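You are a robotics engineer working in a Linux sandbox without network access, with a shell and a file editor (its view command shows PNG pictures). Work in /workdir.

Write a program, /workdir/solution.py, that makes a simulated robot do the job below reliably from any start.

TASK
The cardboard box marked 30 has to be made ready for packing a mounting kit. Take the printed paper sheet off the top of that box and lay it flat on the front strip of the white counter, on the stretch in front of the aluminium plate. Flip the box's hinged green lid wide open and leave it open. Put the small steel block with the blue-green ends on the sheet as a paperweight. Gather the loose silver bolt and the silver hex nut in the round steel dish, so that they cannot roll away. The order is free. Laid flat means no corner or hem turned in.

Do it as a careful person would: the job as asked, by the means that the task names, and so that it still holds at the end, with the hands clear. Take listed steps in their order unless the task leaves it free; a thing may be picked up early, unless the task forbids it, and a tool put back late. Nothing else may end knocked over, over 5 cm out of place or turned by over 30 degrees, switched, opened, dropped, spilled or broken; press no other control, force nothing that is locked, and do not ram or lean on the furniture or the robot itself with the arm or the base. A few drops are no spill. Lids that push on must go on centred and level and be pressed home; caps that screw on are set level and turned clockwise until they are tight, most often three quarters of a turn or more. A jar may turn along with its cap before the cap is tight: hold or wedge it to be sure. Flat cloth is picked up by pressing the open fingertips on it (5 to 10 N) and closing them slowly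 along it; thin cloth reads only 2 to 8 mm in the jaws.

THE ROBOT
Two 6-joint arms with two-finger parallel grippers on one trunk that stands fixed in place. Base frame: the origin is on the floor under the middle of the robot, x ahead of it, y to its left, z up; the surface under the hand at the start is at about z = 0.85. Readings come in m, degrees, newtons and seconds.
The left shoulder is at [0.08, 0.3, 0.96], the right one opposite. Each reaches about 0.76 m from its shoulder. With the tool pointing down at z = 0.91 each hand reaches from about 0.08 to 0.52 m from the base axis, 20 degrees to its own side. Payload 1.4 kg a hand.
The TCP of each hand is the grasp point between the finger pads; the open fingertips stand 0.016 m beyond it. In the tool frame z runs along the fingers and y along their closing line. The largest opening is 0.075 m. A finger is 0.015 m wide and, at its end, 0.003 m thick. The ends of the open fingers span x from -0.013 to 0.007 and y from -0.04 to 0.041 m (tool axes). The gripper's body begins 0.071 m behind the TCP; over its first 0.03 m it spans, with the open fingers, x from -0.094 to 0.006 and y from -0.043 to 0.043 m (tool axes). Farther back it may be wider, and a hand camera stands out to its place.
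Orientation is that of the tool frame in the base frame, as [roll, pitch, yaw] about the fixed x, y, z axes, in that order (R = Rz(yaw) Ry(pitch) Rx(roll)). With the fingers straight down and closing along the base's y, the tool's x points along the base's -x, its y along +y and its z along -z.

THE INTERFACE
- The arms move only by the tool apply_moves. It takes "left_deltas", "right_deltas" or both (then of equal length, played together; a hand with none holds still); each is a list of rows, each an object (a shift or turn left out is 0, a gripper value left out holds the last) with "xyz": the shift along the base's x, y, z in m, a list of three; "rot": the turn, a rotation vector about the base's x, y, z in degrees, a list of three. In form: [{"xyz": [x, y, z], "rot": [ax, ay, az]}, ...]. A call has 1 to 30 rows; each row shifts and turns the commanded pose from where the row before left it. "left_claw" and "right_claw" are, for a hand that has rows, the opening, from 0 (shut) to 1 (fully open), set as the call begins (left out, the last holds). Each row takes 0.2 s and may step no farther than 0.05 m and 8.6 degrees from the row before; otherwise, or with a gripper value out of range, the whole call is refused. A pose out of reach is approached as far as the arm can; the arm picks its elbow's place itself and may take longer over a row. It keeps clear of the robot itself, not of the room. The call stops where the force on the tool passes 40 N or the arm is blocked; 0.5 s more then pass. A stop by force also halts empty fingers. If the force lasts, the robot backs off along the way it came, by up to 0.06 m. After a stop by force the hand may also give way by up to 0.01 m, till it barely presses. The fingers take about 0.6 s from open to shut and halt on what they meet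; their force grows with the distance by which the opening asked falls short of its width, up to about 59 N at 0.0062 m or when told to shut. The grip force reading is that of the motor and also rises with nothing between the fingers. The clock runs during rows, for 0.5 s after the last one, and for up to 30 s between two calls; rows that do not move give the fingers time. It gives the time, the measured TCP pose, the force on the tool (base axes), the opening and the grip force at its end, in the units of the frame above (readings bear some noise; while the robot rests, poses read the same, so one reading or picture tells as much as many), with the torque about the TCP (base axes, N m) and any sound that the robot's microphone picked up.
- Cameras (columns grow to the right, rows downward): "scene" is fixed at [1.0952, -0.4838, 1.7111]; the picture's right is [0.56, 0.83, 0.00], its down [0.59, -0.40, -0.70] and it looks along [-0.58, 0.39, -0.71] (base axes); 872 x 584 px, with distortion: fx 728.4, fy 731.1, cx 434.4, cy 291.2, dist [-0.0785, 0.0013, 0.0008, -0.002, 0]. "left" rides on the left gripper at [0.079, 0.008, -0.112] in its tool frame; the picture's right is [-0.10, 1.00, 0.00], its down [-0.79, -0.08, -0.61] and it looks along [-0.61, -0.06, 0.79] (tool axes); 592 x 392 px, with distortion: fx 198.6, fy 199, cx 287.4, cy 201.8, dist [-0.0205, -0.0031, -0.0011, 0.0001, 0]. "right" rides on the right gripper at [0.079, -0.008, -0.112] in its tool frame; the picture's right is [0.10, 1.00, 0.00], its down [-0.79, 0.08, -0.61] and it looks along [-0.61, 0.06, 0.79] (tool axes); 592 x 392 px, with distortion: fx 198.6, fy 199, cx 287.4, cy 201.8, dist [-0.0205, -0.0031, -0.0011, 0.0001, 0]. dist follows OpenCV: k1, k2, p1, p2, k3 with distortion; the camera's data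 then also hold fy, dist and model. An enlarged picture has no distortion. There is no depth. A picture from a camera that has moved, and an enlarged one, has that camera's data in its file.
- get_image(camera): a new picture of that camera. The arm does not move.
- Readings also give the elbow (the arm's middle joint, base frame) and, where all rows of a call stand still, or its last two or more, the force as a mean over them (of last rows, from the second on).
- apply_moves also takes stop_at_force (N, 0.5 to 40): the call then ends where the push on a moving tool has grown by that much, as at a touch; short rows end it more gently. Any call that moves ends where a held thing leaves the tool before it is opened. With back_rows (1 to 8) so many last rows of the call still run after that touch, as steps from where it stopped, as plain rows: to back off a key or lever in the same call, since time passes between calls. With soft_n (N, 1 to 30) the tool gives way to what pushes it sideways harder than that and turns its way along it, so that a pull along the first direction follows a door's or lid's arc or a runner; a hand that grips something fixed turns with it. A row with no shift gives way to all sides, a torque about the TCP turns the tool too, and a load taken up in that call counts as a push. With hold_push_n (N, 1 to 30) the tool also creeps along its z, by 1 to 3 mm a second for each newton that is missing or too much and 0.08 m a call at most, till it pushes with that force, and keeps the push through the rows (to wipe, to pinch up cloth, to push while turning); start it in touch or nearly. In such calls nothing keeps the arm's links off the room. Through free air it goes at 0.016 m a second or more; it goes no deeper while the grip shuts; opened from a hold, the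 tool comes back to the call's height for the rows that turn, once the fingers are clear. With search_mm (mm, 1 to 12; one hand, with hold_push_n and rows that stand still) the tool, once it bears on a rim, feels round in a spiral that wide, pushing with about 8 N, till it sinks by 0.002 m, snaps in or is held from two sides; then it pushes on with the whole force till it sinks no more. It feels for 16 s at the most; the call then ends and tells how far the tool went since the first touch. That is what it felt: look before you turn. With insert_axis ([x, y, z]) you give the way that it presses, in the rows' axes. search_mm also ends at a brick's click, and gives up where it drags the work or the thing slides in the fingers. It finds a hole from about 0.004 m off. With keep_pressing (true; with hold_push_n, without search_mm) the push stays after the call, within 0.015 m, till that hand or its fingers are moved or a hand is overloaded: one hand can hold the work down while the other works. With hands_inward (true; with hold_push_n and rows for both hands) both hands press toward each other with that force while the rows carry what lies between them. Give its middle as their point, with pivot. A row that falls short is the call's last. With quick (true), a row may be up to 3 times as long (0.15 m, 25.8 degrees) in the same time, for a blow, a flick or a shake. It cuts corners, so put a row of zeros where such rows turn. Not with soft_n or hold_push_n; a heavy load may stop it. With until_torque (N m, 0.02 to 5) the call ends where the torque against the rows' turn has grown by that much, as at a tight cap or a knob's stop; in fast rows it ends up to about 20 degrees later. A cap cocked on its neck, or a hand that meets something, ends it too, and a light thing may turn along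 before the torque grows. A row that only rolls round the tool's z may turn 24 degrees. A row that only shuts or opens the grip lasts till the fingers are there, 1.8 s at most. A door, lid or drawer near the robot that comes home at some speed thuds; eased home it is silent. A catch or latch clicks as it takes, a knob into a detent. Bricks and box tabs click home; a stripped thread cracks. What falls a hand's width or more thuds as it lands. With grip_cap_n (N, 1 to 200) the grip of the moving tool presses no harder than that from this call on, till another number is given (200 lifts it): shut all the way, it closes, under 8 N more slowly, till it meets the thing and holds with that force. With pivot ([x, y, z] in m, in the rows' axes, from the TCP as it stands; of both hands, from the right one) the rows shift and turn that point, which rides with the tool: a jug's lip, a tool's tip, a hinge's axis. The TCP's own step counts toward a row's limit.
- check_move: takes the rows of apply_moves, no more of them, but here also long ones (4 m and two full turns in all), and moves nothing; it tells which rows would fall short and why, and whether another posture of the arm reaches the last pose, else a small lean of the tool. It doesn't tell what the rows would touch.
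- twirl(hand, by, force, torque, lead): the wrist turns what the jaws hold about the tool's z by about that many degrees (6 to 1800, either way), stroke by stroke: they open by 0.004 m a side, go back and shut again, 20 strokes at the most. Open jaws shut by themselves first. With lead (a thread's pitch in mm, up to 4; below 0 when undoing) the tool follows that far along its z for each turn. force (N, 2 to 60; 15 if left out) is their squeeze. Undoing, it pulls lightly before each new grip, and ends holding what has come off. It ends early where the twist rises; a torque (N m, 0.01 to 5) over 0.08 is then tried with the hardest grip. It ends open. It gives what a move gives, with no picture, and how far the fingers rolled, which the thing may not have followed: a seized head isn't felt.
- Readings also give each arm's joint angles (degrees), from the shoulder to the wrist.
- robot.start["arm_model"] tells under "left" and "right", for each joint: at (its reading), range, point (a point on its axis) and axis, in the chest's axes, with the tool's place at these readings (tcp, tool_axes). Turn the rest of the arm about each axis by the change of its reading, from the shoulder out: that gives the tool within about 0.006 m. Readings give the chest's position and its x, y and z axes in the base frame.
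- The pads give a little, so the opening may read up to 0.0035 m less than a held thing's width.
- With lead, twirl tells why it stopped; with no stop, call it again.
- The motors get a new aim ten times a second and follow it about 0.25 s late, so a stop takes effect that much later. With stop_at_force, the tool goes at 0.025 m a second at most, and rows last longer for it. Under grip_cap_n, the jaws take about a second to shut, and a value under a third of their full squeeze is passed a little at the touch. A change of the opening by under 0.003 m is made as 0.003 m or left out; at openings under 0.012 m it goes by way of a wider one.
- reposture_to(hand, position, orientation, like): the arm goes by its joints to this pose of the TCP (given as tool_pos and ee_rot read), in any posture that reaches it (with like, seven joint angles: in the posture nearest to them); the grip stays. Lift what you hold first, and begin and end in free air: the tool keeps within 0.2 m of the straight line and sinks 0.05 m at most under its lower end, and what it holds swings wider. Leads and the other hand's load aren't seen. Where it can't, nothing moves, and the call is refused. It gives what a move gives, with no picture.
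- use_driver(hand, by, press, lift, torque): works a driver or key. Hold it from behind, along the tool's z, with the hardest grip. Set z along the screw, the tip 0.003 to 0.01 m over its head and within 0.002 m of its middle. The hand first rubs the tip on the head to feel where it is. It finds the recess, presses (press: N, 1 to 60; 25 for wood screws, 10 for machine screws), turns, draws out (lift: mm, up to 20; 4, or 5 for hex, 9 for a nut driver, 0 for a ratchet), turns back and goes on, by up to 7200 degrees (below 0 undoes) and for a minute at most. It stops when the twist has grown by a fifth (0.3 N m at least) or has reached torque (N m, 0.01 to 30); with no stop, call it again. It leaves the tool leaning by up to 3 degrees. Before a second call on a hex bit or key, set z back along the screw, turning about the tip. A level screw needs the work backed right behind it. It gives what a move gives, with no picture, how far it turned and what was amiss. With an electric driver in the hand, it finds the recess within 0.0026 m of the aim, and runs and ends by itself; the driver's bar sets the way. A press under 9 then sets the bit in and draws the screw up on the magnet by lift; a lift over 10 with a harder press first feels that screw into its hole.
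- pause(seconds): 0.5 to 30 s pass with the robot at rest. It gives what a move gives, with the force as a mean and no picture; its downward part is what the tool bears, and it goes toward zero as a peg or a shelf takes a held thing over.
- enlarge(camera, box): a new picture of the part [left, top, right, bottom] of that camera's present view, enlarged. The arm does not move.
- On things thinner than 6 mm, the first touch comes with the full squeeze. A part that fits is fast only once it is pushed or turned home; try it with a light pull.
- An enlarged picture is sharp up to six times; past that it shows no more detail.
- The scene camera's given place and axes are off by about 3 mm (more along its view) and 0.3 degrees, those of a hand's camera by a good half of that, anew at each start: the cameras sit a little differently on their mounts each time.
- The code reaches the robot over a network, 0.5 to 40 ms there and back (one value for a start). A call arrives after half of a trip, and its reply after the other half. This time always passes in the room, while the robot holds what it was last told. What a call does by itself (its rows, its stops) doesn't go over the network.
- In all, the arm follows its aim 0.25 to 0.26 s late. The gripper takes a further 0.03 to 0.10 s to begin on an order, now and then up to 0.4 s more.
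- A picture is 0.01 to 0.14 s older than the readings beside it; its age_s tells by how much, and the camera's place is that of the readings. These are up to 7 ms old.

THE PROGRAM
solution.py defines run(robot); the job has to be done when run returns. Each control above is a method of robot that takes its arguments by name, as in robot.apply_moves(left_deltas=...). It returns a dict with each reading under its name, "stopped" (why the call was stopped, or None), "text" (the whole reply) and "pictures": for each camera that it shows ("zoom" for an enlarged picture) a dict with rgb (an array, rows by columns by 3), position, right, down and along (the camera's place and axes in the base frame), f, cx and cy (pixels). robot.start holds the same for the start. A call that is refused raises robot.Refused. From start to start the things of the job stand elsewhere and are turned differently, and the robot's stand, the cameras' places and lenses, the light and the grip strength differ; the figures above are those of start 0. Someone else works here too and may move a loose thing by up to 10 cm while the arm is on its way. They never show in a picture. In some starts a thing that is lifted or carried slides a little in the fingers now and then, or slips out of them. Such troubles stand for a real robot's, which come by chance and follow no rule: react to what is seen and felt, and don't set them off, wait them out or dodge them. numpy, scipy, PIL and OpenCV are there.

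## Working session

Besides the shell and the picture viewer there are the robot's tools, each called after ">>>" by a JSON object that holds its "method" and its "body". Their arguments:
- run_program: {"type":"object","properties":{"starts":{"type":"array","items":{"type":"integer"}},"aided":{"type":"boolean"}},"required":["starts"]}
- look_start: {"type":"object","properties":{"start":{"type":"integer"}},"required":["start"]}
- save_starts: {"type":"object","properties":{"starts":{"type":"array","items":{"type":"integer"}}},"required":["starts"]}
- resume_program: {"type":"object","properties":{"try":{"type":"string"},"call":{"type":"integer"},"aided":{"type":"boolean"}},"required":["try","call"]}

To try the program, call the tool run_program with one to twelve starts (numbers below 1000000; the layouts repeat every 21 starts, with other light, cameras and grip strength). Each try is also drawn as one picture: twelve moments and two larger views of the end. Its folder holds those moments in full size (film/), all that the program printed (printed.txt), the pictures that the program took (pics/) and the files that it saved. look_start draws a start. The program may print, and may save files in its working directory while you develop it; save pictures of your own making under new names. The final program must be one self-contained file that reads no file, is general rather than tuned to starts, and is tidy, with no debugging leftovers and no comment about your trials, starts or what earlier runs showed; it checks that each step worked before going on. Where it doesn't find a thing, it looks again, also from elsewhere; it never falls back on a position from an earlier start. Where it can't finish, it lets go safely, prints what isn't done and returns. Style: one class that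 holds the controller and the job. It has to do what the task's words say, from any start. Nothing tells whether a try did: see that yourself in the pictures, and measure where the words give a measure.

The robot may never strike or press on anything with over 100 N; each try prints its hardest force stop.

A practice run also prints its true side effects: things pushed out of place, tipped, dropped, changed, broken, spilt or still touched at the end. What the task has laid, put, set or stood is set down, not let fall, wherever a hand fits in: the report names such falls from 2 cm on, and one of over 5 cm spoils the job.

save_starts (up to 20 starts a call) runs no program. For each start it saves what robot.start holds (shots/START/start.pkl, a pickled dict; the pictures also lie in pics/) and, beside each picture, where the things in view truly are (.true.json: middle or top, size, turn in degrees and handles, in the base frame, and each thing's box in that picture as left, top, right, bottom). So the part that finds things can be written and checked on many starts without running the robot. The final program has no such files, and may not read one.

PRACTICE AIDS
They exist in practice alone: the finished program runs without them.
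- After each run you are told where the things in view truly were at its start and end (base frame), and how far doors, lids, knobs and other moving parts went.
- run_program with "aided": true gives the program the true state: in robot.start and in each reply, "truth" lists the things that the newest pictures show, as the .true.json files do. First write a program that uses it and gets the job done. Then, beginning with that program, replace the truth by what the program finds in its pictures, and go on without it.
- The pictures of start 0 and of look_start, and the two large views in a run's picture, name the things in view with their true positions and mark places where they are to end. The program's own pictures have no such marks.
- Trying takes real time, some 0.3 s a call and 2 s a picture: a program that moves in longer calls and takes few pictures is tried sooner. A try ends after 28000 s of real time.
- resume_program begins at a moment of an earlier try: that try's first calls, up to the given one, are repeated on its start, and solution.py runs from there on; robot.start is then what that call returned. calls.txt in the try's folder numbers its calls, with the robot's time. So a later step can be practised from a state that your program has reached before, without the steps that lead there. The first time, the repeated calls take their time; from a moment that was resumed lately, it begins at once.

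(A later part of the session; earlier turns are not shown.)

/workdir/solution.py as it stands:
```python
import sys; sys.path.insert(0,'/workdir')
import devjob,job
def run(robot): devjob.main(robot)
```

```bash
cd /workdir && wc -l job.py && awk 'length>120' job.py | wc -l && (python3 -m pyflakes job.py 2>/dev/null || echo "no pyflakes") && sed -n 1,330p job.py
```

```text
1230 job.py
0
no pyflakes
"""Make the box marked 30 ready for packing: bolt and nut into the dish, sheet onto the counter,
lid wide open, block onto the sheet.

Poses are 4 x 4 matrices in the base frame, in metres; angles are in degrees. A thing's own x axis
points away from the robot when it stands square to it.
"""
from contextlib import suppress
from functools import partial
from types import SimpleNamespace

import cv2
import numpy as np
from scipy import ndimage
from scipy.spatial.transform import Rotation

HANDS = ("left", "right")
SIDE = {"left": 1, "right": -1}
MOTORS, ELBOW = [0, 1, 3, 4, 5, 6], 2
TRIES = (4, 2, 0)

AHEAD, LEFT, UP = np.eye(3)
FULL = 0.075
TIP = np.array([0.0, 0.0, 0.016])
PINCH = np.array([0.0, 0.0, 0.012])

COUNTER = 0.85
DISH_FLOOR, RIM = 0.864, 0.892
BOX_TOP = 0.917
BOX_DEPTH = 0.111
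SHEET_DEPTH, SHEET_WIDTH = 0.107, 0.165
OVERHANG, BITE = 0.036, 0.02
CLEAR = 0.038
# The part of the counter's front strip before the plate: least and greatest x and y, from the box's first place.
STRETCH = np.array([[-0.365, -0.215], [-0.115, 0.1]])
AJAR, WIDE_OPEN = 25, 153
AWKWARD = 75


# ---------------------------------------------------------------------------------------- geometry

def turn(axis, degrees):
    """Rotation matrices about an axis."""
    cross, angles = np.cross(np.eye(3), axis), np.radians(degrees)[..., None, None]
    return np.eye(3) + np.sin(angles) * cross + (1 - np.cos(angles)) * (cross @ cross)


def attitude(yaw, pitch, roll=0.0, lean=0.0):
    """Tool axes: fingers pitched from straight down toward the bearing yaw, leant sideways, and rolled."""
    return turn(UP, yaw) @ turn(AHEAD, lean) @ turn(-LEFT, pitch) @ np.diag([-1, 1, -1]) @ turn(UP, roll)


def frame(place=(0, 0, 0), axes=np.eye(3), anchor=(0, 0, 0)):
    """Poses with these axes whose own point anchor lies at place."""
    origin = place - axes @ anchor
    pose = np.zeros(origin.shape[:-1] + (4, 4))
    pose[..., :3, :3], pose[..., :3, 3], pose[..., 3, 3] = axes, origin, 1
    return pose


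def moved(pose, shift=(0, 0, 0), spin=np.eye(3)):
    """Poses shifted along the base's axes and turned on the spot."""
    return frame(pose[..., :3, 3] + shift, spin @ pose[..., :3, :3])


def outside(pose, points):
    """Points of a pose's own frame, in the base frame."""
    return np.asarray(points) @ pose[:3, :3].T + pose[:3, 3]


def spread(poses, points):
    """The same points of many poses' own frames, in the base frame."""
    return points @ np.swapaxes(poses[..., :3, :3], -1, -2) + poses[..., None, :3, 3]


def inside(pose, points):
    """Points of the base frame, in a pose's own frame."""
    return (np.asarray(points) - pose[:3, 3]) @ pose[:3, :3]


def heading(pose):
    return np.degrees(np.arctan2(pose[1, 0], pose[0, 0]))


def wrap(angles, period):
    """Angles brought as near to zero as whole periods allow."""
    return (angles + period / 2) % period - period / 2


def apart(pose, other):
    """The level distance between two poses."""
    return np.linalg.norm(pose[:2, 3] - other[:2, 3])


def lattice(*ranges):
    """All combinations of the given values, one to a row."""
    return np.stack(np.meshgrid(*ranges, indexing="ij"), -1).reshape(-1, len(ranges)).astype(float)


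def fingers(opening):
    """Points on the two fingers, in the tool frame."""
    across, through, back = lattice(np.linspace(0, 1, 4), [0, 1], [0, 0.1, 0.25, 0.5, 0.75, 1]).T
    finger = np.column_stack([0.005 - across * (0.011 + 0.083 * back ** 1.2),
                              opening / 2 + through * (0.003 + 0.02 * back), TIP[2] - 0.081 * back])
    return finger, finger * [1, -1, 1]


def standing(places, axes, opening):
    """Tool poses that pinch at these places, with the lowest fingertip as high as they are."""
    lowest = ((np.vstack(fingers(opening)) - PINCH) @ axes[..., 2, :, None]).min(-2)
    return frame(places - lowest * UP, axes, PINCH)


CIRCLE = turn(UP, np.arange(0, 360, 15))[:, :, 0]
PALM = lattice(np.linspace(-0.094, 0.006, 5), np.linspace(-0.043, 0.043, 4), [-0.071, -0.1])
HAND_CAMERA = np.vstack([lattice([0.096], [-0.03, 0.03], [-0.099]), lattice([0.06, 0.11], [-0.03, 0.03], [-0.12])])
WRIST = np.vstack([0.042 * CIRCLE[::3] + [-0.044, 0, z] for z in (-0.14, -0.19)])
LINE_OF_SIGHT = np.linspace([0.079, 0, -0.112], PINCH, 10)


# ---------------------------------------------------------------------------- what things look like

def artwork(width, height, bars, discs=()):
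    """Log brightness of a printed face, a pixel to the millimetre, from bars and discs of some darkness."""
    ink = np.zeros((4 * height, 4 * width), np.float32)
    for left, top, right, bottom, darkness in bars:
        ink[round(4 * top):round(4 * bottom), round(4 * left):round(4 * right)] = darkness
    for column, row, radius, darkness in discs:
        cv2.circle(ink, (round(4 * column), round(4 * row)), round(4 * radius), darkness, -1)
    return np.log(1 - cv2.resize(ink, (width, height), interpolation=cv2.INTER_AREA))


SHEET_PRINT = artwork(165, 107, [
    (8.5, 8, 35.5, 13.5, .36), (38.5, 8, 52.5, 13.5, .36), (55.5, 8, 80.5, 13.5, .36), (83, 8, 106.5, 13.5, .36),
    (121.5, 9, 156.5, 13, .2), (8.5, 19.75, 157, 20.5, .7), (8.5, 91.5, 121, 95, .15),
    (13.25, 38.25, 77, 49.25, .7), (23.25, 49, 67.25, 67.75, .7), (13.75, 38.75, 76.5, 48.75, .08),
    (23.75, 48, 66.75, 67.25, .08), (34.25, 49.75, 56.25, 67.75, .7), (34.75, 50.25, 55.75, 68, 0),
    (37, 52.5, 53.5, 76, .65), (12, 75.75, 78, 76.5, .7), (11, 76.5, 77, 80, .1),
    (110, 28.5, 140, 32.5, .3), (110, 34, 143.5, 38, .3), (110, 46.5, 147, 50.5, .3),
    (110, 52.5, 144.5, 56.5, .3), (110, 65, 149, 69, .3), (110, 71, 155, 75, .3)],
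    [(102.5, 33.2, 4.5, .55), (102.5, 51.5, 4.5, .55), (102.5, 69.7, 4.5, .55)])
FRONT_PRINT = artwork(168, 61, [
    (0, 0, 45.5, 61, .6), (45.5, 0, 47.5, 61, .2), (13.5, 9, 33.5, 16, .45), (9, 27, 37.5, 44.5, .15),
    (9, 30.5, 18, 41, .45), (22, 27, 24, 44.5, .6), (28, 30.5, 34, 41, .6), (56, 12.5, 93, 20.5, .27),
    (97, 12.5, 132, 20.5, .27), (55.5, 26.5, 132.5, 31, .12), (56, 45.5, 104.5, 51.5, .15),
    (121, 38, 161.5, 56.5, -.08), (123.5, 39, 157.5, 52, .25), (125, 52, 156, 55, .15)])
LID_PRINT = artwork(180, 123, [(6, 6, 174, 117, .6), (45, 68, 135, 78, .35), (49, 88.5, 131, 93.5, .45)],
                    [(90, 38.5, 17, .15), (90, 38.5, 15.75, .6), (85.5, 38.5, 5, .25), (94.5, 38.5, 5, .25)])
BOX_FRONT = frame([-BOX_DEPTH / 2, 0, -0.0305], turn(LEFT, -90))

BARE, TEAL, PLAIN = 1, 2, 3
RING = np.roll(CIRCLE, 1, axis=1)
# The height of a part's middle; its convex pieces, of bare steel, blue-green, or so plain that they may look like the
# ground; the tint from which it counts as blue-green; the yaws in which it looks different; the score at which a find
# is sure; the width at which it is gripped, and the opening of the fingers round it.
PARTS = {
    "nut": SimpleNamespace(
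        middle=0.004, pieces=[(BARE, np.vstack([0.0086 * CIRCLE + z * UP for z in (-0.004, 0.004)]))],
        hue=0.25, yaws=[0], sure=0.56, width=0.017, opening=0.045),
    "bolt": SimpleNamespace(
        middle=0.007, pieces=[(BARE, np.vstack([0.005 * RING + [x, 0, 0.06 * x] for x in (-0.029, 0.022)])),
                              (BARE, np.vstack([0.009 * RING + [x, 0, 0.06 * x] for x in (0.022, 0.0285)])),
                              (PLAIN, 0.0095 * RING + [0.029, 0, 0.0017])],
        hue=0.25, yaws=range(0, 360, 5), sure=0.54, width=0.010, opening=0.04),
    "block": SimpleNamespace(
        middle=0.010, pieces=[(BARE, lattice([-0.0165, 0.0165], [-0.0235, 0.0235], [-0.002, 0.009])),
                              (TEAL, lattice([-0.0235, -0.0165], [-0.016, 0.016], [-0.009, 0.007])),
                              (TEAL, lattice([0.0165, 0.0235], [-0.016, 0.016], [-0.009, 0.007]))],
        hue=0.14, yaws=range(0, 180, 4), sure=0.5, width=0.047, opening=FULL),
}
# Half the length, half the width and the height of what the hands have to keep clear of.
BULK = {"nut": (0.009, 0.009, 0.008), "bolt": (0.029, 0.008, 0.017), "block": (0.025, 0.024, 0.019),
        "box": (BOX_DEPTH / 2, 0.084, BOX_TOP - COUNTER)}
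SHEET_CORNERS = lattice([-SHEET_DEPTH / 2, SHEET_DEPTH / 2], [-SHEET_WIDTH / 2, SHEET_WIDTH / 2], [0])
OUTLINES = {"box": lattice([-BOX_DEPTH / 2, BOX_DEPTH / 2], [-0.084, 0.084], [COUNTER - BOX_TOP, 0.002]),
            "dish": np.vstack([0.074 * CIRCLE, 0.066 * CIRCLE + (COUNTER - RIM) * UP])}


# ------------------------------------------------------------------------------------------- vision

def ranked(finds):
    """Pairs of a score and a pose, best first."""
    return sorted(finds, key=lambda each: -each[0])


def lens(picture):
    """The 3 x 4 projection of a picture."""
    inner = [[picture["f"], 0, picture["cx"]], [0, picture["f"], picture["cy"]], [0, 0, 1]]
    axes = np.array([picture["right"], picture["down"], picture["along"]])
    return inner @ np.column_stack([axes, -axes @ picture["position"]])


def project(projection, points):
    spots = np.asarray(points) @ projection[:, :3].T + projection[:, 3]
    return spots[..., :2] / np.maximum(spots[..., 2:], 1e-3)


def develop(rgb, projection, hidden):
    """A view: brightness, sharp edges and tint of a picture, each blank where it is hidden."""
    rgb = rgb.astype(np.float32) + 10
    grey = np.log(rgb.mean(2))
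    bright = grey >= np.percentile(grey, 70)
    relief = np.exp((grey - np.median(grey[bright])) / 2)
    relief = cv2.GaussianBlur(relief, (0, 0), 0.8) - cv2.GaussianBlur(relief, (0, 0), 4)
    steps = [250 * cv2.Sobel(relief, -1, *order) for order in ((1, 0), (0, 1))]
    floor = max(13, 4 * np.median(np.hypot(*steps)[bright]))
    edges = np.float32(cv2.Canny(*np.int16(steps), floor, 2 * floor, L2gradient=True) > 0)
    edges = np.minimum(1, 2.5 * cv2.GaussianBlur(edges, (0, 0), 0.7))
    tint = np.log(cv2.GaussianBlur(rgb, (0, 0), 1) / np.median(rgb[bright], 0))
    grey[hidden] = edges[hidden] = tint[hidden] = np.nan
    return SimpleNamespace(grey=grey, edges=edges, tint=tint, projection=projection,
                           eye=-np.linalg.solve(projection[:, :3], projection[:, 3]))


def rectify(image, view, pose, shape, grain):
    """The x-y plane of a pose as a picture with x up and y to the left; NaN where it is not seen."""
    rows, columns = shape
    grid = grain * np.array([[0, -1, (rows - 1) / 2], [-1, 0, (columns - 1) / 2], [0, 0, 0], [0, 0, 1 / grain]])
    return cv2.warpPerspective(image, view.projection @ pose @ grid, (columns, rows),
                               flags=cv2.INTER_LINEAR | cv2.WARP_INVERSE_MAP, borderValue=[np.nan] * 3)


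def peak(scores, pose, grain):
    """The highest score in a rectified map round a pose, and the pose at which it lies."""
    offset = (np.array(scores.shape) - 1) / 2 - np.unravel_index(scores.argmax(), scores.shape)
    return scores.max(), pose @ frame([*(grain * offset), 0])


def slopes(image, blur, cap=0.25):
    """Smoothed gradients, capped so that no single strong edge rules."""
    steps = np.dstack([cv2.Sobel(image, -1, *order, ksize=1) for order in ((1, 0), (0, 1))])
    steps = cv2.GaussianBlur(np.nan_to_num(steps, copy=False), (0, 0), blur)
    return steps / np.sqrt(np.square(steps).sum(2, keepdims=True) + np.float32(cap / blur) ** 2)


def fit(view, art, placed, doubt, rounds, seed=0):
    """The score and parameters at which a print, in the pose placed(parameters), best matches a view."""
    random, doubt = np.random.default_rng(seed), np.array(doubt, float)
    mean, scatter = 0 * doubt, np.diag(doubt ** 2)

    def likeness(parameters):
        seen = slopes(rectify(view.grey, view, placed(parameters), art.shape, 0.001), blur)
        return np.vdot(seen, model) / np.sqrt(np.vdot(seen, seen) * np.vdot(model, model) + 1e-6)

    for blur in np.geomspace(5, 1.2, rounds):
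        model = slopes(art, blur)
        tries = random.multivariate_normal(mean, scatter, 20 * len(doubt))
        scores = [likeness(each) - 0.002 * np.sum((each / doubt) ** 2) for each in tries]
        best = tries[np.argsort(scores)[-len(tries) // 6:]]
        scatter = 0.3 * scatter + 0.7 * (best - mean).T @ (best - mean) / len(best)
        mean = best.mean(0)
    return likeness(mean), mean


def spot_print(view, art, planes, radii, sway):
    """Score and pose of a print within radii of the origin of one of some planes, or by about a share sway off it."""
    model = slopes(cv2.resize(art, None, fx=0.5, fy=0.5, interpolation=cv2.INTER_AREA), 1.5)
    shape, found = model.shape[:2] + 2 * np.int32(np.divide(radii, 0.002)), []
    for plane in planes:
        seen = slopes(rectify(view.grey, view, plane, shape, 0.002), 1.5) + np.float32(0.03)
        found.append(peak(cv2.matchTemplate(seen, model, cv2.TM_CCORR_NORMED), plane, 0.002))
    rough = ranked(found)[0][1]
    directions = np.column_stack([rough[:3, :2], rough[:3, 3] - view.eye])

    def placed(change):
        return moved(rough, directions @ change[:3], turn(UP, change[3]))

    score, change = fit(view, art, placed, [0.002, 0.002, sway, 2], 10)
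    return score, placed(change)


def spot_top(view, art, centre, radius, sway):
    """Score and pose of a print that lies level near a centre."""
    score, pose = spot_print(view, art, frame(centre, turn(UP, np.arange(0, 360, 6))), radius, sway)
    return score, moved(pose, (centre[2] - pose[2, 3]) * UP)


def spot_front(view, centre, radius, sway):
    """Score and pose of the box near a centre, by the print on its front."""
    depths, yaws = lattice(np.arange(-radius, radius + 0.005, 0.01), range(-24, 25, 6)).T
    fronts = frame(centre + np.outer(depths, AHEAD), turn(UP, yaws)) @ BOX_FRONT
    score, front = spot_print(view, FRONT_PRINT, fronts, (0.024, radius), sway)
    box = front @ np.linalg.inv(BOX_FRONT)
    return score, moved(box, (BOX_TOP - box[2, 3]) * UP)


def spot_rim(view, centre, radius, scales):
    """Score and pose of the dish's round rim near a centre; its size in the picture tells how far away it is."""
    level, span = frame([*centre[:2], RIM]), 2 * int(radius / 0.0015) + 121
    steps = slopes(rectify(view.grey, view, level, (span, span), 0.0015), 0.7, 0.06) @ [1, 1j]
    seen = np.float32(np.dstack([(steps ** 2).real, (steps ** 2).imag]))
    offsets, found = np.add.outer(1j * np.arange(-60, 61), np.arange(-60, 61)), []
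    for scale in scales:
        ring = np.exp(2j * np.angle(offsets) - (np.abs(offsets) - 49 * scale) ** 2 / 2)
        model = np.float32(np.dstack([ring.real, ring.imag]) / np.abs(ring).sum())
        score, pose = peak(cv2.matchTemplate(seen, model, cv2.TM_CCORR), level, 0.0015)
        found.append((score, frame(view.eye + (pose[:3, 3] - view.eye) / scale)))
    return ranked(found)[0]


def twist_of(kind, angle):
    """How much of an angle by which a part is turned matters to the fingers."""
    return 0 if kind == "nut" else wrap(angle, 90 if kind == "block" else 360)


def rails_show(view, block):
    """Whether the block at a pose has edges where its plain top should be."""
    return np.nan_to_num(rectify(view.edges, view, moved(block, BULK["block"][2] * UP), (36, 52), 0.0005)).mean() > 0.06


def spot_part(view, kind, centre, radius, scales, expected=None):
    """Scores and poses, best first, of what has a part's shape and colours and lies on plain ground near a centre.

    With an expected heading, only finds that are turned much like that count, and their plain pieces need not show.
    """
    part, grain = PARTS[kind], 0.001 if radius < 0.1 else 0.0015
    yaws = [yaw for yaw in part.yaws if expected is None or abs(twist_of(kind, yaw - expected)) < 28]
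    level = frame(centre + part.middle * UP)
    size = 2 * int((1.5 * BULK[kind][0] + 0.014) / grain) + 1
    span = 2 * int(radius / grain) + size
    edges = np.nan_to_num(rectify(view.edges, view, level, (2 * span, 2 * span), grain / 2)) > 0.4
    edges = cv2.morphologyEx(np.uint8(edges), cv2.MORPH_CLOSE, np.ones((round(0.007 / grain) | 1,) * 2))
    gaps = ndimage.label(1 - edges)[0]
    solid = edges | (np.bincount(gaps.ravel())[gaps] * (grain / 2) ** 2 < 4 * BULK[kind][0] * BULK[kind][1])
    tint = np.nan_to_num(rectify(view.tint, view, level, (span, span), grain))
    seen = np.dstack([cv2.resize(np.float32(solid), (span, span), interpolation=cv2.INTER_AREA),
                      np.clip((tint[..., 1:].min(2) - tint[..., 0] - part.hue) / 0.2, 0, 1)])

    eye, tried, maps = view.eye - level[:3, 3], lattice(yaws, scales), []
    for yaw, scale in tried:
        pieces = [(look, scale * piece @ turn(UP, yaw).T - eye) for look, piece in part.pieces]
```

```bash
cd /workdir && cp job.py solution.py && sed -n 330,760p job.py
```

```text
        pieces = [(look, scale * piece @ turn(UP, yaw).T - eye) for look, piece in part.pieces]
        drawn = np.zeros((size, size), np.uint8)
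        for look, rays in sorted(pieces, key=lambda each: -np.linalg.norm(each[1].mean(0)[:2])):
            pixels = size // 2 - (eye - rays * eye[2] / rays[:, 2:])[:, 1::-1] / grain
            cv2.fillConvexPoly(drawn, cv2.convexHull(np.int32(8 * pixels + 0.5)), look, shift=3)
        away = grain * cv2.distanceTransform(np.uint8(drawn == 0), cv2.DIST_L2, 3)
        shown = drawn > 0 if expected is None else np.isin(drawn, (BARE, TEAL))
        whole, bare, teal, border = (area / max(area.sum(), 1) for area in (
            shown, drawn == BARE, drawn == TEAL, (away > grain) & (away < 0.008)))
        outline = 0.4 * whole - 0.35 * border if kind == "block" else whole - 1.5 * border
        model = np.dstack([outline, 0.7 * teal - 0.1 * bare - 2 * border])
        maps.append(cv2.matchTemplate(seen, np.float32(model), cv2.TM_CCORR))
    scores, choices = np.max(maps, 0), np.argmax(maps, 0)
    peaks = np.argwhere((scores == ndimage.maximum_filter(scores, size // 2)) & (scores > 0.2))
    places = centre + grain * (len(scores) // 2 - peaks) @ [AHEAD, LEFT]
    poses = frame(places, turn(UP, tried[choices[tuple(peaks.T)], 0]))
    rolls = [180 * (kind == "block" and rails_show(view, pose)) for pose in poses]
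    return ranked(zip(scores[tuple(peaks.T)], poses @ frame(axes=turn(AHEAD, rolls))))


def hinged(box, angle):
    """The lid's pose at an angle: origin on the hinge, free edge along -x, outer side along z."""
    return box @ frame([BOX_DEPTH / 2, 0, 0], turn(LEFT, angle))


def lid_angle(view, box):
    """How far the lid stands open, by where its green outside, its brown inside and its white flap show."""
    red, green, blue = np.moveaxis(view.tint, 2, 0)
    looks = (green - red > 0.2) & (green - blue > -0.03), red - blue > 0.1, (green > -0.4) & (np.abs(red - blue) < 0.1)
    votes = [np.where(np.isnan(red), 0, 2 * each - 1) for each in looks]

    def support(angle):
        lid, drawn = hinged(box, angle), np.zeros(red.shape, np.uint8)
        eye, flap = inside(lid, view.eye), min(0.02, BOX_DEPTH * np.radians(angle))
        for corners, colour in ((lattice([-BOX_DEPTH, 0], [-0.08, 0.08], [0]), 1 if eye[2] > 0 else 2),
                                (lattice([-BOX_DEPTH], [-0.08, 0.08], [-flap, 0]), 3 if eye[0] < -BOX_DEPTH else 2)):
            cv2.fillConvexPoly(drawn, cv2.convexHull(np.int32(project(view.projection, outside(lid, corners)))), colour)
        return sum(each[drawn == colour].sum() for colour, each in enumerate(votes, 1))

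    return max(range(0, 166, 3), key=support)


# ------------------------------------------------------------------------------------------ the job

class Job:
    """The controller and the job. A step that goes wrong raises RuntimeError and is begun afresh."""

    def __init__(self, robot):
        self.robot = robot
        self.now = dict(robot.start)
        self.error = {hand: np.eye(4) for hand in HANDS}
        self.aim = {hand: self.pose(hand) for hand in HANDS}
        self.opening = dict.fromkeys(HANDS, FULL)
        self.mount = {hand: lens(robot.start["pictures"][hand]) @ self.pose(hand) for hand in HANDS}
        self.busy = set(HANDS)
        self.held = {}
        self.things = {}
        self.blanks = {kind: [] for kind in PARTS}
        self.lost = set()
        self.lid = self.catches = self.acts = self.skew = 0
        self.bend = 55
        self.random = np.random.default_rng(0)
        self.bench = None

    # --- arms

    def reading(self, hand):
        axes = Rotation.from_euler("xyz", self.now[hand + "_ee_rot"], degrees=True).as_matrix()
        return frame(np.array(self.now[hand + "_tool_pos"]), axes)

    def pose(self, hand):
        """Where the tool is: its reading, corrected by what has been seen and felt."""
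        return moved(self.reading(hand), self.error[hand][:3, 3], self.error[hand][:3, :3])

    def correct(self, hand, shift, spin=np.eye(3)):
        self.error[hand] = moved(self.error[hand], shift, spin)
        self.aim[hand] = moved(self.aim[hand], shift, spin)

    def forward(self, hand, joints):
        """Tool poses and Jacobians for rows of joint angles."""
        model, chest = self.robot.start["arm_model"][hand], np.array(self.now["chest position"])
        spin, shift, points, axes = np.tile(np.eye(3), (len(joints), 1, 1)), 0, [], []
        for angles, motor in zip(joints.T, MOTORS):
            point, axis = model["point"][motor] + chest, np.array(model["axis"][motor])
            points.append(spin @ point + shift)
            axes.append(spin @ axis)
            spin = spin @ turn(axis, angles - model["at"][motor])
            shift = points[-1] - spin @ point
        place, points, axes = spin @ (model["tcp"] + chest) + shift, np.stack(points, 1), np.stack(axes, 1)
        jacobian = np.concatenate([np.cross(axes, place[:, None] - points), 0.2 * axes], 2).transpose(0, 2, 1)
        return frame(place, spin @ Rotation.from_matrix(np.transpose(model["tool_axes"])).as_matrix()), jacobian

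    def inverse(self, hand, poses):
        """Joint angles for rows of tool poses, and which of them are within easy reach."""
        limits = np.array(self.robot.start["arm_model"][hand]["range"])[MOTORS].T
        low, high = limits + [[5, 5, 30, 5, 10, 5], [-5, -5, -15, -5, -10, -5]]
        joints = np.tile([0.0, 30.0, 90.0, 20.0, 90.0, 0.0], (len(poses), 1))
        for _ in range(20):
            reached, jacobian = self.forward(hand, joints)
            twist = Rotation.from_matrix(poses[:, :3, :3] @ reached[:, :3, :3].transpose(0, 2, 1)).as_rotvec()
            error = np.hstack([(poses - reached)[:, :3, 3], 0.2 * twist])
            flipped = jacobian.transpose(0, 2, 1)
            damped = jacobian @ flipped + 1e-4 * np.eye(6)
            step = np.degrees(flipped @ np.linalg.solve(damped, error[..., None]))[..., 0]
            joints = np.clip(joints + step / np.maximum(1, np.abs(step).max(1, keepdims=True) / 25), low, high)
        return joints, np.linalg.norm(error, axis=1) < 1e-3

    def follow(self, hand, poses, step=0.02, opening=None):
        """Lead the commanded pose through poses, at most step to a row."""
        rows, last = [], self.aim[hand]
        for pose in poses:
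            shift = (pose - last)[:3, 3]
            twist = Rotation.from_matrix(pose[:3, :3] @ last[:3, :3].T).as_rotvec(degrees=True)
            count = int(np.ceil(max(np.linalg.norm(shift) / step, np.linalg.norm(twist) / min(8, 400 * step), 1e-6)))
            twist = twist @ self.error[hand][:3, :3]
            rows += [{"xyz": (shift / count).tolist(), "rot": (twist / count).tolist()}] * count
            last = pose
        self.opening[hand] = self.opening[hand] if opening is None else opening
        self.busy.add(hand)
        for first in range(0, len(rows), 30):
            reply = self.robot.apply_moves(**{hand + "_deltas": rows[first:first + 30],
                                              hand + "_claw": self.opening[hand] / FULL})
            self.now.update(reply)
            if reply["stopped"] or "out of reach" in reply["text"]:
                self.aim[hand] = self.pose(hand)
                raise RuntimeError(f"the {hand} hand was stopped ({reply['stopped'] or 'out of reach'})")
        self.aim[hand] = last

    def nudge(self, hand, shift, step=0.01):
        self.follow(hand, [moved(self.aim[hand], shift)], step)

    def grip(self, hand, opening):
        """Set the fingers and return the width at which they come to rest."""
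        self.follow(hand, [self.aim[hand]] * 4, opening=opening)
        return self.now[hand + "_opening"]

    def release(self, hand):
        """Open the fingers a little; by steps round the block, so that it settles gently."""
        width, kind = self.now[hand + "_opening"], self.held.pop(hand)
        for change in (-0.0025, 0.0006, 0.004, 0.012) if kind == "block" else (0.012,):
            self.grip(hand, np.clip(width + change, 0, FULL))

    def track(self, hand, poses, step=0.01):
        """Go through poses one at a time, and make up for the sag and friction of the joints as they show."""
        lead = np.zeros(3)
        for pose in poses:
            self.follow(hand, [moved(pose, lead)], step)
            lead = np.clip(lead + 0.8 * (pose - self.pose(hand))[:3, 3], -0.018, 0.018)

    def touch(self, hand, depth, slant=0 * UP):
        """Lower the hand, with some slant, until it sinks no more; by depth at the most."""
        heights = [self.pose(hand)[2, 3]]
        while len(heights) < 4 or heights[-3] - heights[-1] > 0.0018:
            if heights[0] - heights[-1] > depth:
                raise RuntimeError(f"the {hand} hand felt nothing under it")
            self.nudge(hand, 0.004 * (slant - UP))
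            heights.append(self.pose(hand)[2, 3])

    def relax(self, hand, rise=0.0):
        """Take the pressure off the hand without sliding it."""
        self.nudge(hand, (self.pose(hand) - self.aim[hand])[:3, 3] + rise * UP, 0.008)

    # --- keeping clear of things

    def relief(self, points, skip):
        """The height of what stands on the counter at these points, with sloping skirts for safety."""
        shapes = []
        for kind, pose in self.things.items():
            x, y, _ = np.moveaxis(np.abs(inside(pose, points)), -1, 0)
            if kind == "dish":
                shapes.append((np.abs(np.hypot(x, y) - 0.067) - 0.008, RIM - COUNTER))
            elif kind in BULK and kind not in skip:
                top = BOX_TOP if kind == "box" else pose[2, 3] + BULK[kind][2]
                shapes.append((np.maximum(x - BULK[kind][0], y - BULK[kind][1]), top - COUNTER))
        if self.bench is not None and "box" not in skip:
            # The plate and the laptops begin abreast of the box's front; the tool rack stands to its right.
            x, y, _ = np.moveaxis(inside(self.bench, points), -1, 0)
            shapes += [(-0.06 - x, 0.015), (np.maximum(-0.02 - x, y + 0.125), 0.25)]
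        return np.max([0 * points[..., 0]] + [height * np.clip(1 - away / 0.012, 0, 1) for away, height in shapes], 0)

    def room(self, poses, opening, skip=(), load=0.0):
        """How far the hand and its load, of that radius, or else its line of sight, clear all but the bare counter."""
        body = np.vstack([PALM, HAND_CAMERA, WRIST, *fingers(opening)])
        reach = (poses @ [*TIP, 1])[..., None, :3] + load * CIRCLE if load else spread(poses, LINE_OF_SIGHT)
        points = np.concatenate([spread(poses, body), reach], -2)
        ground = self.relief(points, skip)
        bare = (ground == 0) & (np.arange(ground.shape[-1]) >= len(PALM) + len(HAND_CAMERA) + len(WRIST))
        return np.where(bare, 1, points[..., 2] - COUNTER - ground).min(-1)

    def rate(self, hand, ways, opening, skip=(), load=0.0):
        """A cost for each of some options; ways holds a row of poses for every stage that they pass."""
        ways = np.array(ways)
        joints, reachable = self.inverse(hand, ways.reshape(-1, 4, 4))
        reachable = reachable.reshape(ways.shape[:2]).all(0)
        stretch = np.maximum(0, self.bend - joints[:, ELBOW].reshape(ways.shape[:2]).min(0))
        costs = np.where(reachable, 1.2 * stretch, np.inf)
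        room = self.room(ways[:, reachable], opening, skip, load).min(0)
        costs[reachable] += np.where(room < -0.07, np.inf, 2000 * np.maximum(0, 0.018 - room))
        return costs

    def travel(self, hand, goal, opening=None):
        """Go to a pose by the joints, rising over whatever is in the way as far as the arm reaches."""
        start, end = self.inverse(hand, np.array([self.aim[hand], goal]))[0]
        shares = np.linspace(0, 1, int(np.abs(end - start).max() / 3) + 2)[:, None]
        path = self.forward(hand, start + shares * (end - start))[0]
        held = [self.held[hand]] if hand in self.held else []
        load = BULK[held[0]][0] if held else 0
        dips = path[[0, -1], 2, 3].min() - path[:, 2, 3]
        lifts = np.clip(np.maximum(dips, CLEAR - self.room(path, self.opening[hand], held, load)), 0, 0.1)
        path = moved(path, np.outer(ndimage.maximum_filter1d(lifts, 5), UP))
        self.follow(hand, [*self.forward(hand, self.inverse(hand, path)[0])[0], goal], 0.04, opening)

    def withdraw(self):
        """Take the hands straight back from the gear, then out of the way and out of the picture."""
        for hand in sorted(self.busy):
            depth = 0 if self.bench is None else max(0, inside(self.bench, self.aim[hand][:3, 3])[0] + 0.1)
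            for shift in (0.03 * UP, 0.03 * UP - depth * AHEAD):
                with suppress(RuntimeError):
                    self.nudge(hand, shift, 0.025)
            self.travel(hand, frame([0.27, 0.36 * SIDE[hand], 1.03], attitude(16 * SIDE[hand], 25)))
            self.error[hand] = np.eye(4)
            self.aim[hand] = self.pose(hand)
            self.busy.remove(hand)

    def let_go(self):
        """Set whatever is still held down on the counter, and open the fingers."""
        for hand, kind in list(self.held.items()):
            if kind in PARTS and self.now[hand + "_opening"] > 0.003:
                with suppress(RuntimeError):
                    self.carry(hand, self.free_places(kind, np.maximum(self.aim[hand][:2, 3], [0.4, -1])), 0.03)
                with suppress(RuntimeError):
                    self.touch(hand, 0.2)
                    self.relax(hand)
            self.lost.add(kind)
            self.release(hand)

    # --- looking

    def look(self, camera, point, radius, screens=()):
        """A view of what lies within radius of a point; blank behind the camera's own hand and these convex screens."""
        wide = self.robot.start["pictures"][camera]
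        size = np.array(wide["rgb"].shape[1::-1])
        projection = self.mount[camera] @ np.linalg.inv(self.pose(camera)) if camera in HANDS else lens(wide)
        share = np.clip(2 * radius * wide["f"] / max(projection[2] @ [*point, 1], 0.01) / size[1], 1 / 6, 1)
        corner = np.clip(project(projection, point) - share * size / 2, 0, (1 - share) * size)
        box = [int(value) for value in (*corner, *(corner + share * size))]
        picture = self.robot.enlarge(camera=camera, box=box)["pictures"]["zoom"]
        projection, hidden = lens(picture), np.zeros(picture["rgb"].shape[:2], np.uint8)
        if camera in HANDS:
            projection = projection @ self.reading(camera) @ np.linalg.inv(self.pose(camera))
            body = [*fingers(self.now[camera + "_opening"]), PALM]
            screens = [*screens, *(outside(self.pose(camera), piece) for piece in body)]
        for screen in screens:
            padded = (screen[:, None] + 0.003 * lattice(*[(-1, 1)] * 3)).reshape(-1, 3)
            if (padded @ projection[2, :3] + projection[2, 3]).min() > 0.005:
                cv2.fillConvexPoly(hidden, cv2.convexHull(np.int32(project(projection, padded))), 1)
        return develop(picture["rgb"], projection, hidden > 0)

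    def glimpse(self, camera, kind, centre, radius, expected=None):
        """Scores and poses, best first, of what looks like a thing within radius of a centre."""
        centre = np.array([*centre[:2], {"dish": RIM, "box": BOX_TOP}.get(kind, centre[2])])
        if kind in PARTS:
            screens = [outside(self.things[other], outline) for other, outline in OUTLINES.items()
                       if camera == "scene" and other in self.things and (centre[2] < DISH_FLOOR or other != "dish")]
            view = self.look(camera, centre + 0.007 * UP, radius + 0.025, screens)
            scales = [0.86, 0.93, 1, 1.08, 1.16] if camera in HANDS else [1]
            return spot_part(view, kind, centre, radius, scales, expected)
        view, sway = self.look(camera, centre, radius + 0.08), 0.04 if camera in HANDS else 1e-4
        if kind == "dish":
            return [spot_rim(view, centre, radius, np.arange(0.84, 1.17, 0.02) if camera in HANDS else [1])]
        if kind == "sheet":
            levels = COUNTER + 0.001, BOX_TOP + 0.001
            return ranked(spot_top(view, SHEET_PRINT, [*centre[:2], z], radius, sway) for z in levels)
        if camera in HANDS:
            return [spot_front(view, centre, radius, sway)]
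        return ranked(spot_top(view, art, centre, radius, sway) for art in (SHEET_PRINT, LID_PRINT))

    def sight(self, camera, kind, radius, least=0.45):
        """Look for a thing within radius of its last place; note where it is and tell whether it was seen."""
        known = self.things[kind]
        if kind in PARTS and camera in HANDS:
            finds = [(score - 3 * apart(pose, known), pose)
                     for score, pose in self.glimpse(camera, kind, known[:3, 3], radius, heading(known))]
        else:
            # The block and the rack may hide so much of the sheet's print that its place has to speak for it.
            finds = [(score + 0.15 * (kind == "sheet" and np.linalg.norm((pose - known)[:3, 3]) < 0.03), pose)
                     for score, pose in self.glimpse(camera, kind, known[:3, 3], radius)]
        score, self.things[kind] = ranked([(least, known), *finds])[0]
        for part in filter(self.in_dish, PARTS if kind == "dish" else ()):
            self.things[part] = moved(self.things[part], (self.things[kind] - known)[:3, 3] * [1, 1, 0])
        return score > least

    def lookouts(self, kind):
        """Cameras, places and radii to search with; a hand is taken to its lookout before it is named."""
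        middle = np.array([*(self.bench[:2, 3] if self.bench is not None else (0.65, 0)), COUNTER])
        middle -= {"box": 0, "sheet": 0.13}.get(kind, 0.17) * AHEAD
        for lanes in [[0.08, -0.26, 0.38]] if kind in PARTS else ([0], [-0.28], [0.28], [-0.56], [0.56]):
            yield "scene", [middle + y * LEFT for y in lanes], 0.19
        if kind == "sheet":
            self.travel(self.box_hand(), self.over_box(), FULL)
            yield self.box_hand(), [self.things["box"][:3, 3]], 0.06
        centres = [middle + y * LEFT for y in (-0.1, -0.3, -0.5, 0.1, 0.3, 0.5)]
        if kind in self.lost and kind in PARTS and "dish" in self.things:
            centres.insert(0, np.array([*self.things["dish"][:2, 3], DISH_FLOOR]))
        for centre in centres:
            hand = "left" if centre[1] > 0 else "right"
            if self.busy - {hand}:
                self.withdraw()
            lookout = frame([min(centre[0], 0.5), centre[1], 0.98], attitude(self.bearing(hand, centre), 30))
            with suppress(RuntimeError):
                self.travel(hand, lookout)
            yield hand, [centre], 0.05 if centre[2] > COUNTER else 0.13

    def misses(self, kind, pose):
        """How often a hand has gone for a part at this pose in vain."""
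        return sum(apart(pose, spot) < 0.02 for spot in self.blanks[kind])

    def credible(self, kind, finds):
        """Finds, best first, with less trust in those on other parts, among the gear or where a hand found nothing."""
        def doubt(pose):
            if kind not in PARTS:
                return 0
            taken = any(np.all(np.abs(inside(self.things[other], pose[:3, 3])) < np.add(BULK[other], 0.005))
                        for other in PARTS if other != kind and other in self.things)
            on_strip = -0.34 < inside(self.bench, pose[:3, 3])[0] < -0.075
            return 0.3 * taken + 0.15 * (not on_strip) + 0.1 * self.misses(kind, pose)

        return ranked((score - doubt(pose), pose) for score, pose in finds)

    def find(self, kind):
        """Look for a thing where it was last seen, then all along the counter, then from above it."""
        radius, sure = (0.03, PARTS[kind].sure) if kind in PARTS else (0.11, 0.52)
        if kind in self.things and self.sight("scene", kind, radius, sure):
            return self.things[kind]
        self.things.pop(kind, None)
        finds = [(0, None)]
        for camera, centres, radius in self.lookouts(kind):
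            rough = [each for centre in centres for each in self.glimpse(camera, kind, centre, radius)]
            rough = self.credible(kind, rough)
            close = [each for score, pose in rough[:3] if score > max(0.2, rough[0][0] - 0.2)
                     for each in self.glimpse(camera, kind, pose[:3, 3], 0.015)[:1]]
            finds = ranked(finds + self.credible(kind, close))
            if finds[0][0] > sure:
                break
        self.withdraw()
        if finds[0][0] < sure - 0.07:
            raise RuntimeError(f"the {kind} is nowhere to be seen")
        self.things[kind] = finds[0][1]
        return self.things[kind]

    def align(self, hand):
        """Match a hand's view to the print on the box's front: correct the box's place, the hand's height and tilt."""
        pose, front = self.pose(hand), self.things["box"] @ BOX_FRONT
        view = self.look(hand, outside(self.things["box"], [-0.05, 0.015 * SIDE[hand], -0.02]), 0.11)

        def changes(parameters):
            x, y, yaw, z, roll, pitch = parameters
            return moved(front, [x, y, 0], turn(UP, yaw)), z * UP, turn(AHEAD, roll) @ turn(LEFT, pitch)

        def placed(parameters):
            face, *error = changes(parameters)
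            return pose @ np.linalg.inv(moved(pose, *error)) @ face

        for seed in range(4):
            score, parameters = fit(view, FRONT_PRINT, placed, [0.012, 0.012, 3, 0.008, 2, 2], 24, seed)
            if score > 0.45 - 0.03 * seed:
                break
        else:
            self.sight(hand, "box", 0.11, 0.52)
            raise RuntimeError("the box is not where it was")
        face, *error = changes(parameters)
        self.correct(hand, *error)
        for kind in ["box", "sheet"] if self.sheet_on_box() else ["box"]:
            self.things[kind] = face @ np.linalg.inv(front) @ self.things[kind]

    # --- picking and placing

    def bearing(self, hand, places):
        """The direction in which places lie from a shoulder."""
        offset = places - np.add(self.robot.start["arm_model"][hand]["point"][0], self.now["chest position"])
        return np.degrees(np.arctan2(offset[..., 1], offset[..., 0]))

    def plan_drops(self, hand, kind, grasps, goals, tilts=(0,)):
        """For each grasp, the cost and pose of the best way to set the part down; goals: x, y, z, cost."""
        index, goal, twist, tilt = lattice(range(len(grasps)), range(len(goals)), (0, -25, 25), tilts).astype(int).T
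        places = goals[goal, :3]
        facing = self.bearing(hand, grasps[index, :3, 3])
        if kind == "block" and self.upturned():
            # It can be swung over once its rails point at the shoulder.
            facing += wrap(heading(self.things[kind]) - facing, 180)
        swing = turn(UP, self.bearing(hand, places) + twist) @ turn(-LEFT, tilt) @ turn(UP, -facing)
        drops = standing(places, swing @ grasps[index, :3, :3], PARTS[kind].width)
        costs = self.rate(hand, [drops, moved(drops, 0.07 * UP)], PARTS[kind].width + 0.012, [kind], BULK[kind][0])
        costs = (costs + goals[goal, 3] + 0.1 * np.abs(twist) + 4 * tilt).reshape(len(grasps), -1)
        return costs.min(1), drops.reshape(len(grasps), -1, 4, 4)[range(len(grasps)), costs.argmin(1)]

    def plan_grasp(self, kind, goals):
        """The cost, the hand and the pose with which a part is best picked up and taken to one of the goals."""
        thing, opening = self.things[kind], PARTS[kind].opening
        yaws = {"nut": range(0, 360, 15), "bolt": np.add.outer((0, 180), range(-24, 25, 12)).ravel(),
                "block": range(0, 360, 90)}[kind]
        yaw, pitch, lean = lattice(yaws, range(0, 45, 5), range(-30, 31, 10) if kind == "bolt" else [0]).T
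        grasps = standing(thing[:3, 3], attitude(heading(thing) + yaw, pitch, 0, lean), opening)
        askew = np.abs(wrap(yaw, 180)) * {"nut": 0, "bolt": 0.7, "block": 0.2}[kind]
        plans = []
        for hand in HANDS:
            costs = self.rate(hand, [grasps, moved(grasps, 0.07 * UP), moved(grasps, 0.015 * AHEAD)], opening, [kind])
            costs += (1.3 if kind == "nut" else 1) * pitch + 1.2 * np.abs(lean) + askew
            # A part that has got away once is taken in some other way.
            costs += 20 * (kind in self.lost) * self.random.random(len(costs))
            costs += 0.05 * np.abs(wrap(heading(thing) + yaw - self.bearing(hand, thing[:3, 3]), 360))
            options = [index for index in np.argsort(costs)[:40] if costs[index] < np.inf]
            if options:
                costs = costs[options] + self.plan_drops(hand, kind, grasps[options], goals)[0]
                plans.append((costs.min(), hand, grasps[options[costs.argmin()]]))
        return min(plans, default=(np.inf, None, None), key=lambda plan: plan[0])

    def straddle(self, hand, kind, grasp):
        """Bring the open fingers down round a part, steering by the hand's camera."""
        part, planned = PARTS[kind], self.things[kind]
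        clear, leeway = (0.02 + BULK[kind][2]) * UP, min(0.04 + 0.015 * self.misses(kind, planned), 0.07)

        def aim_again():
            """The grasp as it has last been seen, and what the hand misses it by, along and across the fingers."""
            twist = twist_of(kind, heading(self.things[kind]) - heading(planned))
            if abs(twist) > 20 or apart(planned, self.things[kind]) > leeway + 0.01:
                self.blanks[kind].append(planned)
                raise RuntimeError(f"the {kind} has been moved")
            axes = turn(UP, twist) @ grasp[:3, :3]
            # A leaning hand takes the part nearer to its lower finger, so that the upper one comes down behind it.
            offset = outside(grasp, PINCH) - planned[:3, 3] + 0.009 * axes[2, 1] * axes[:, 1]
```

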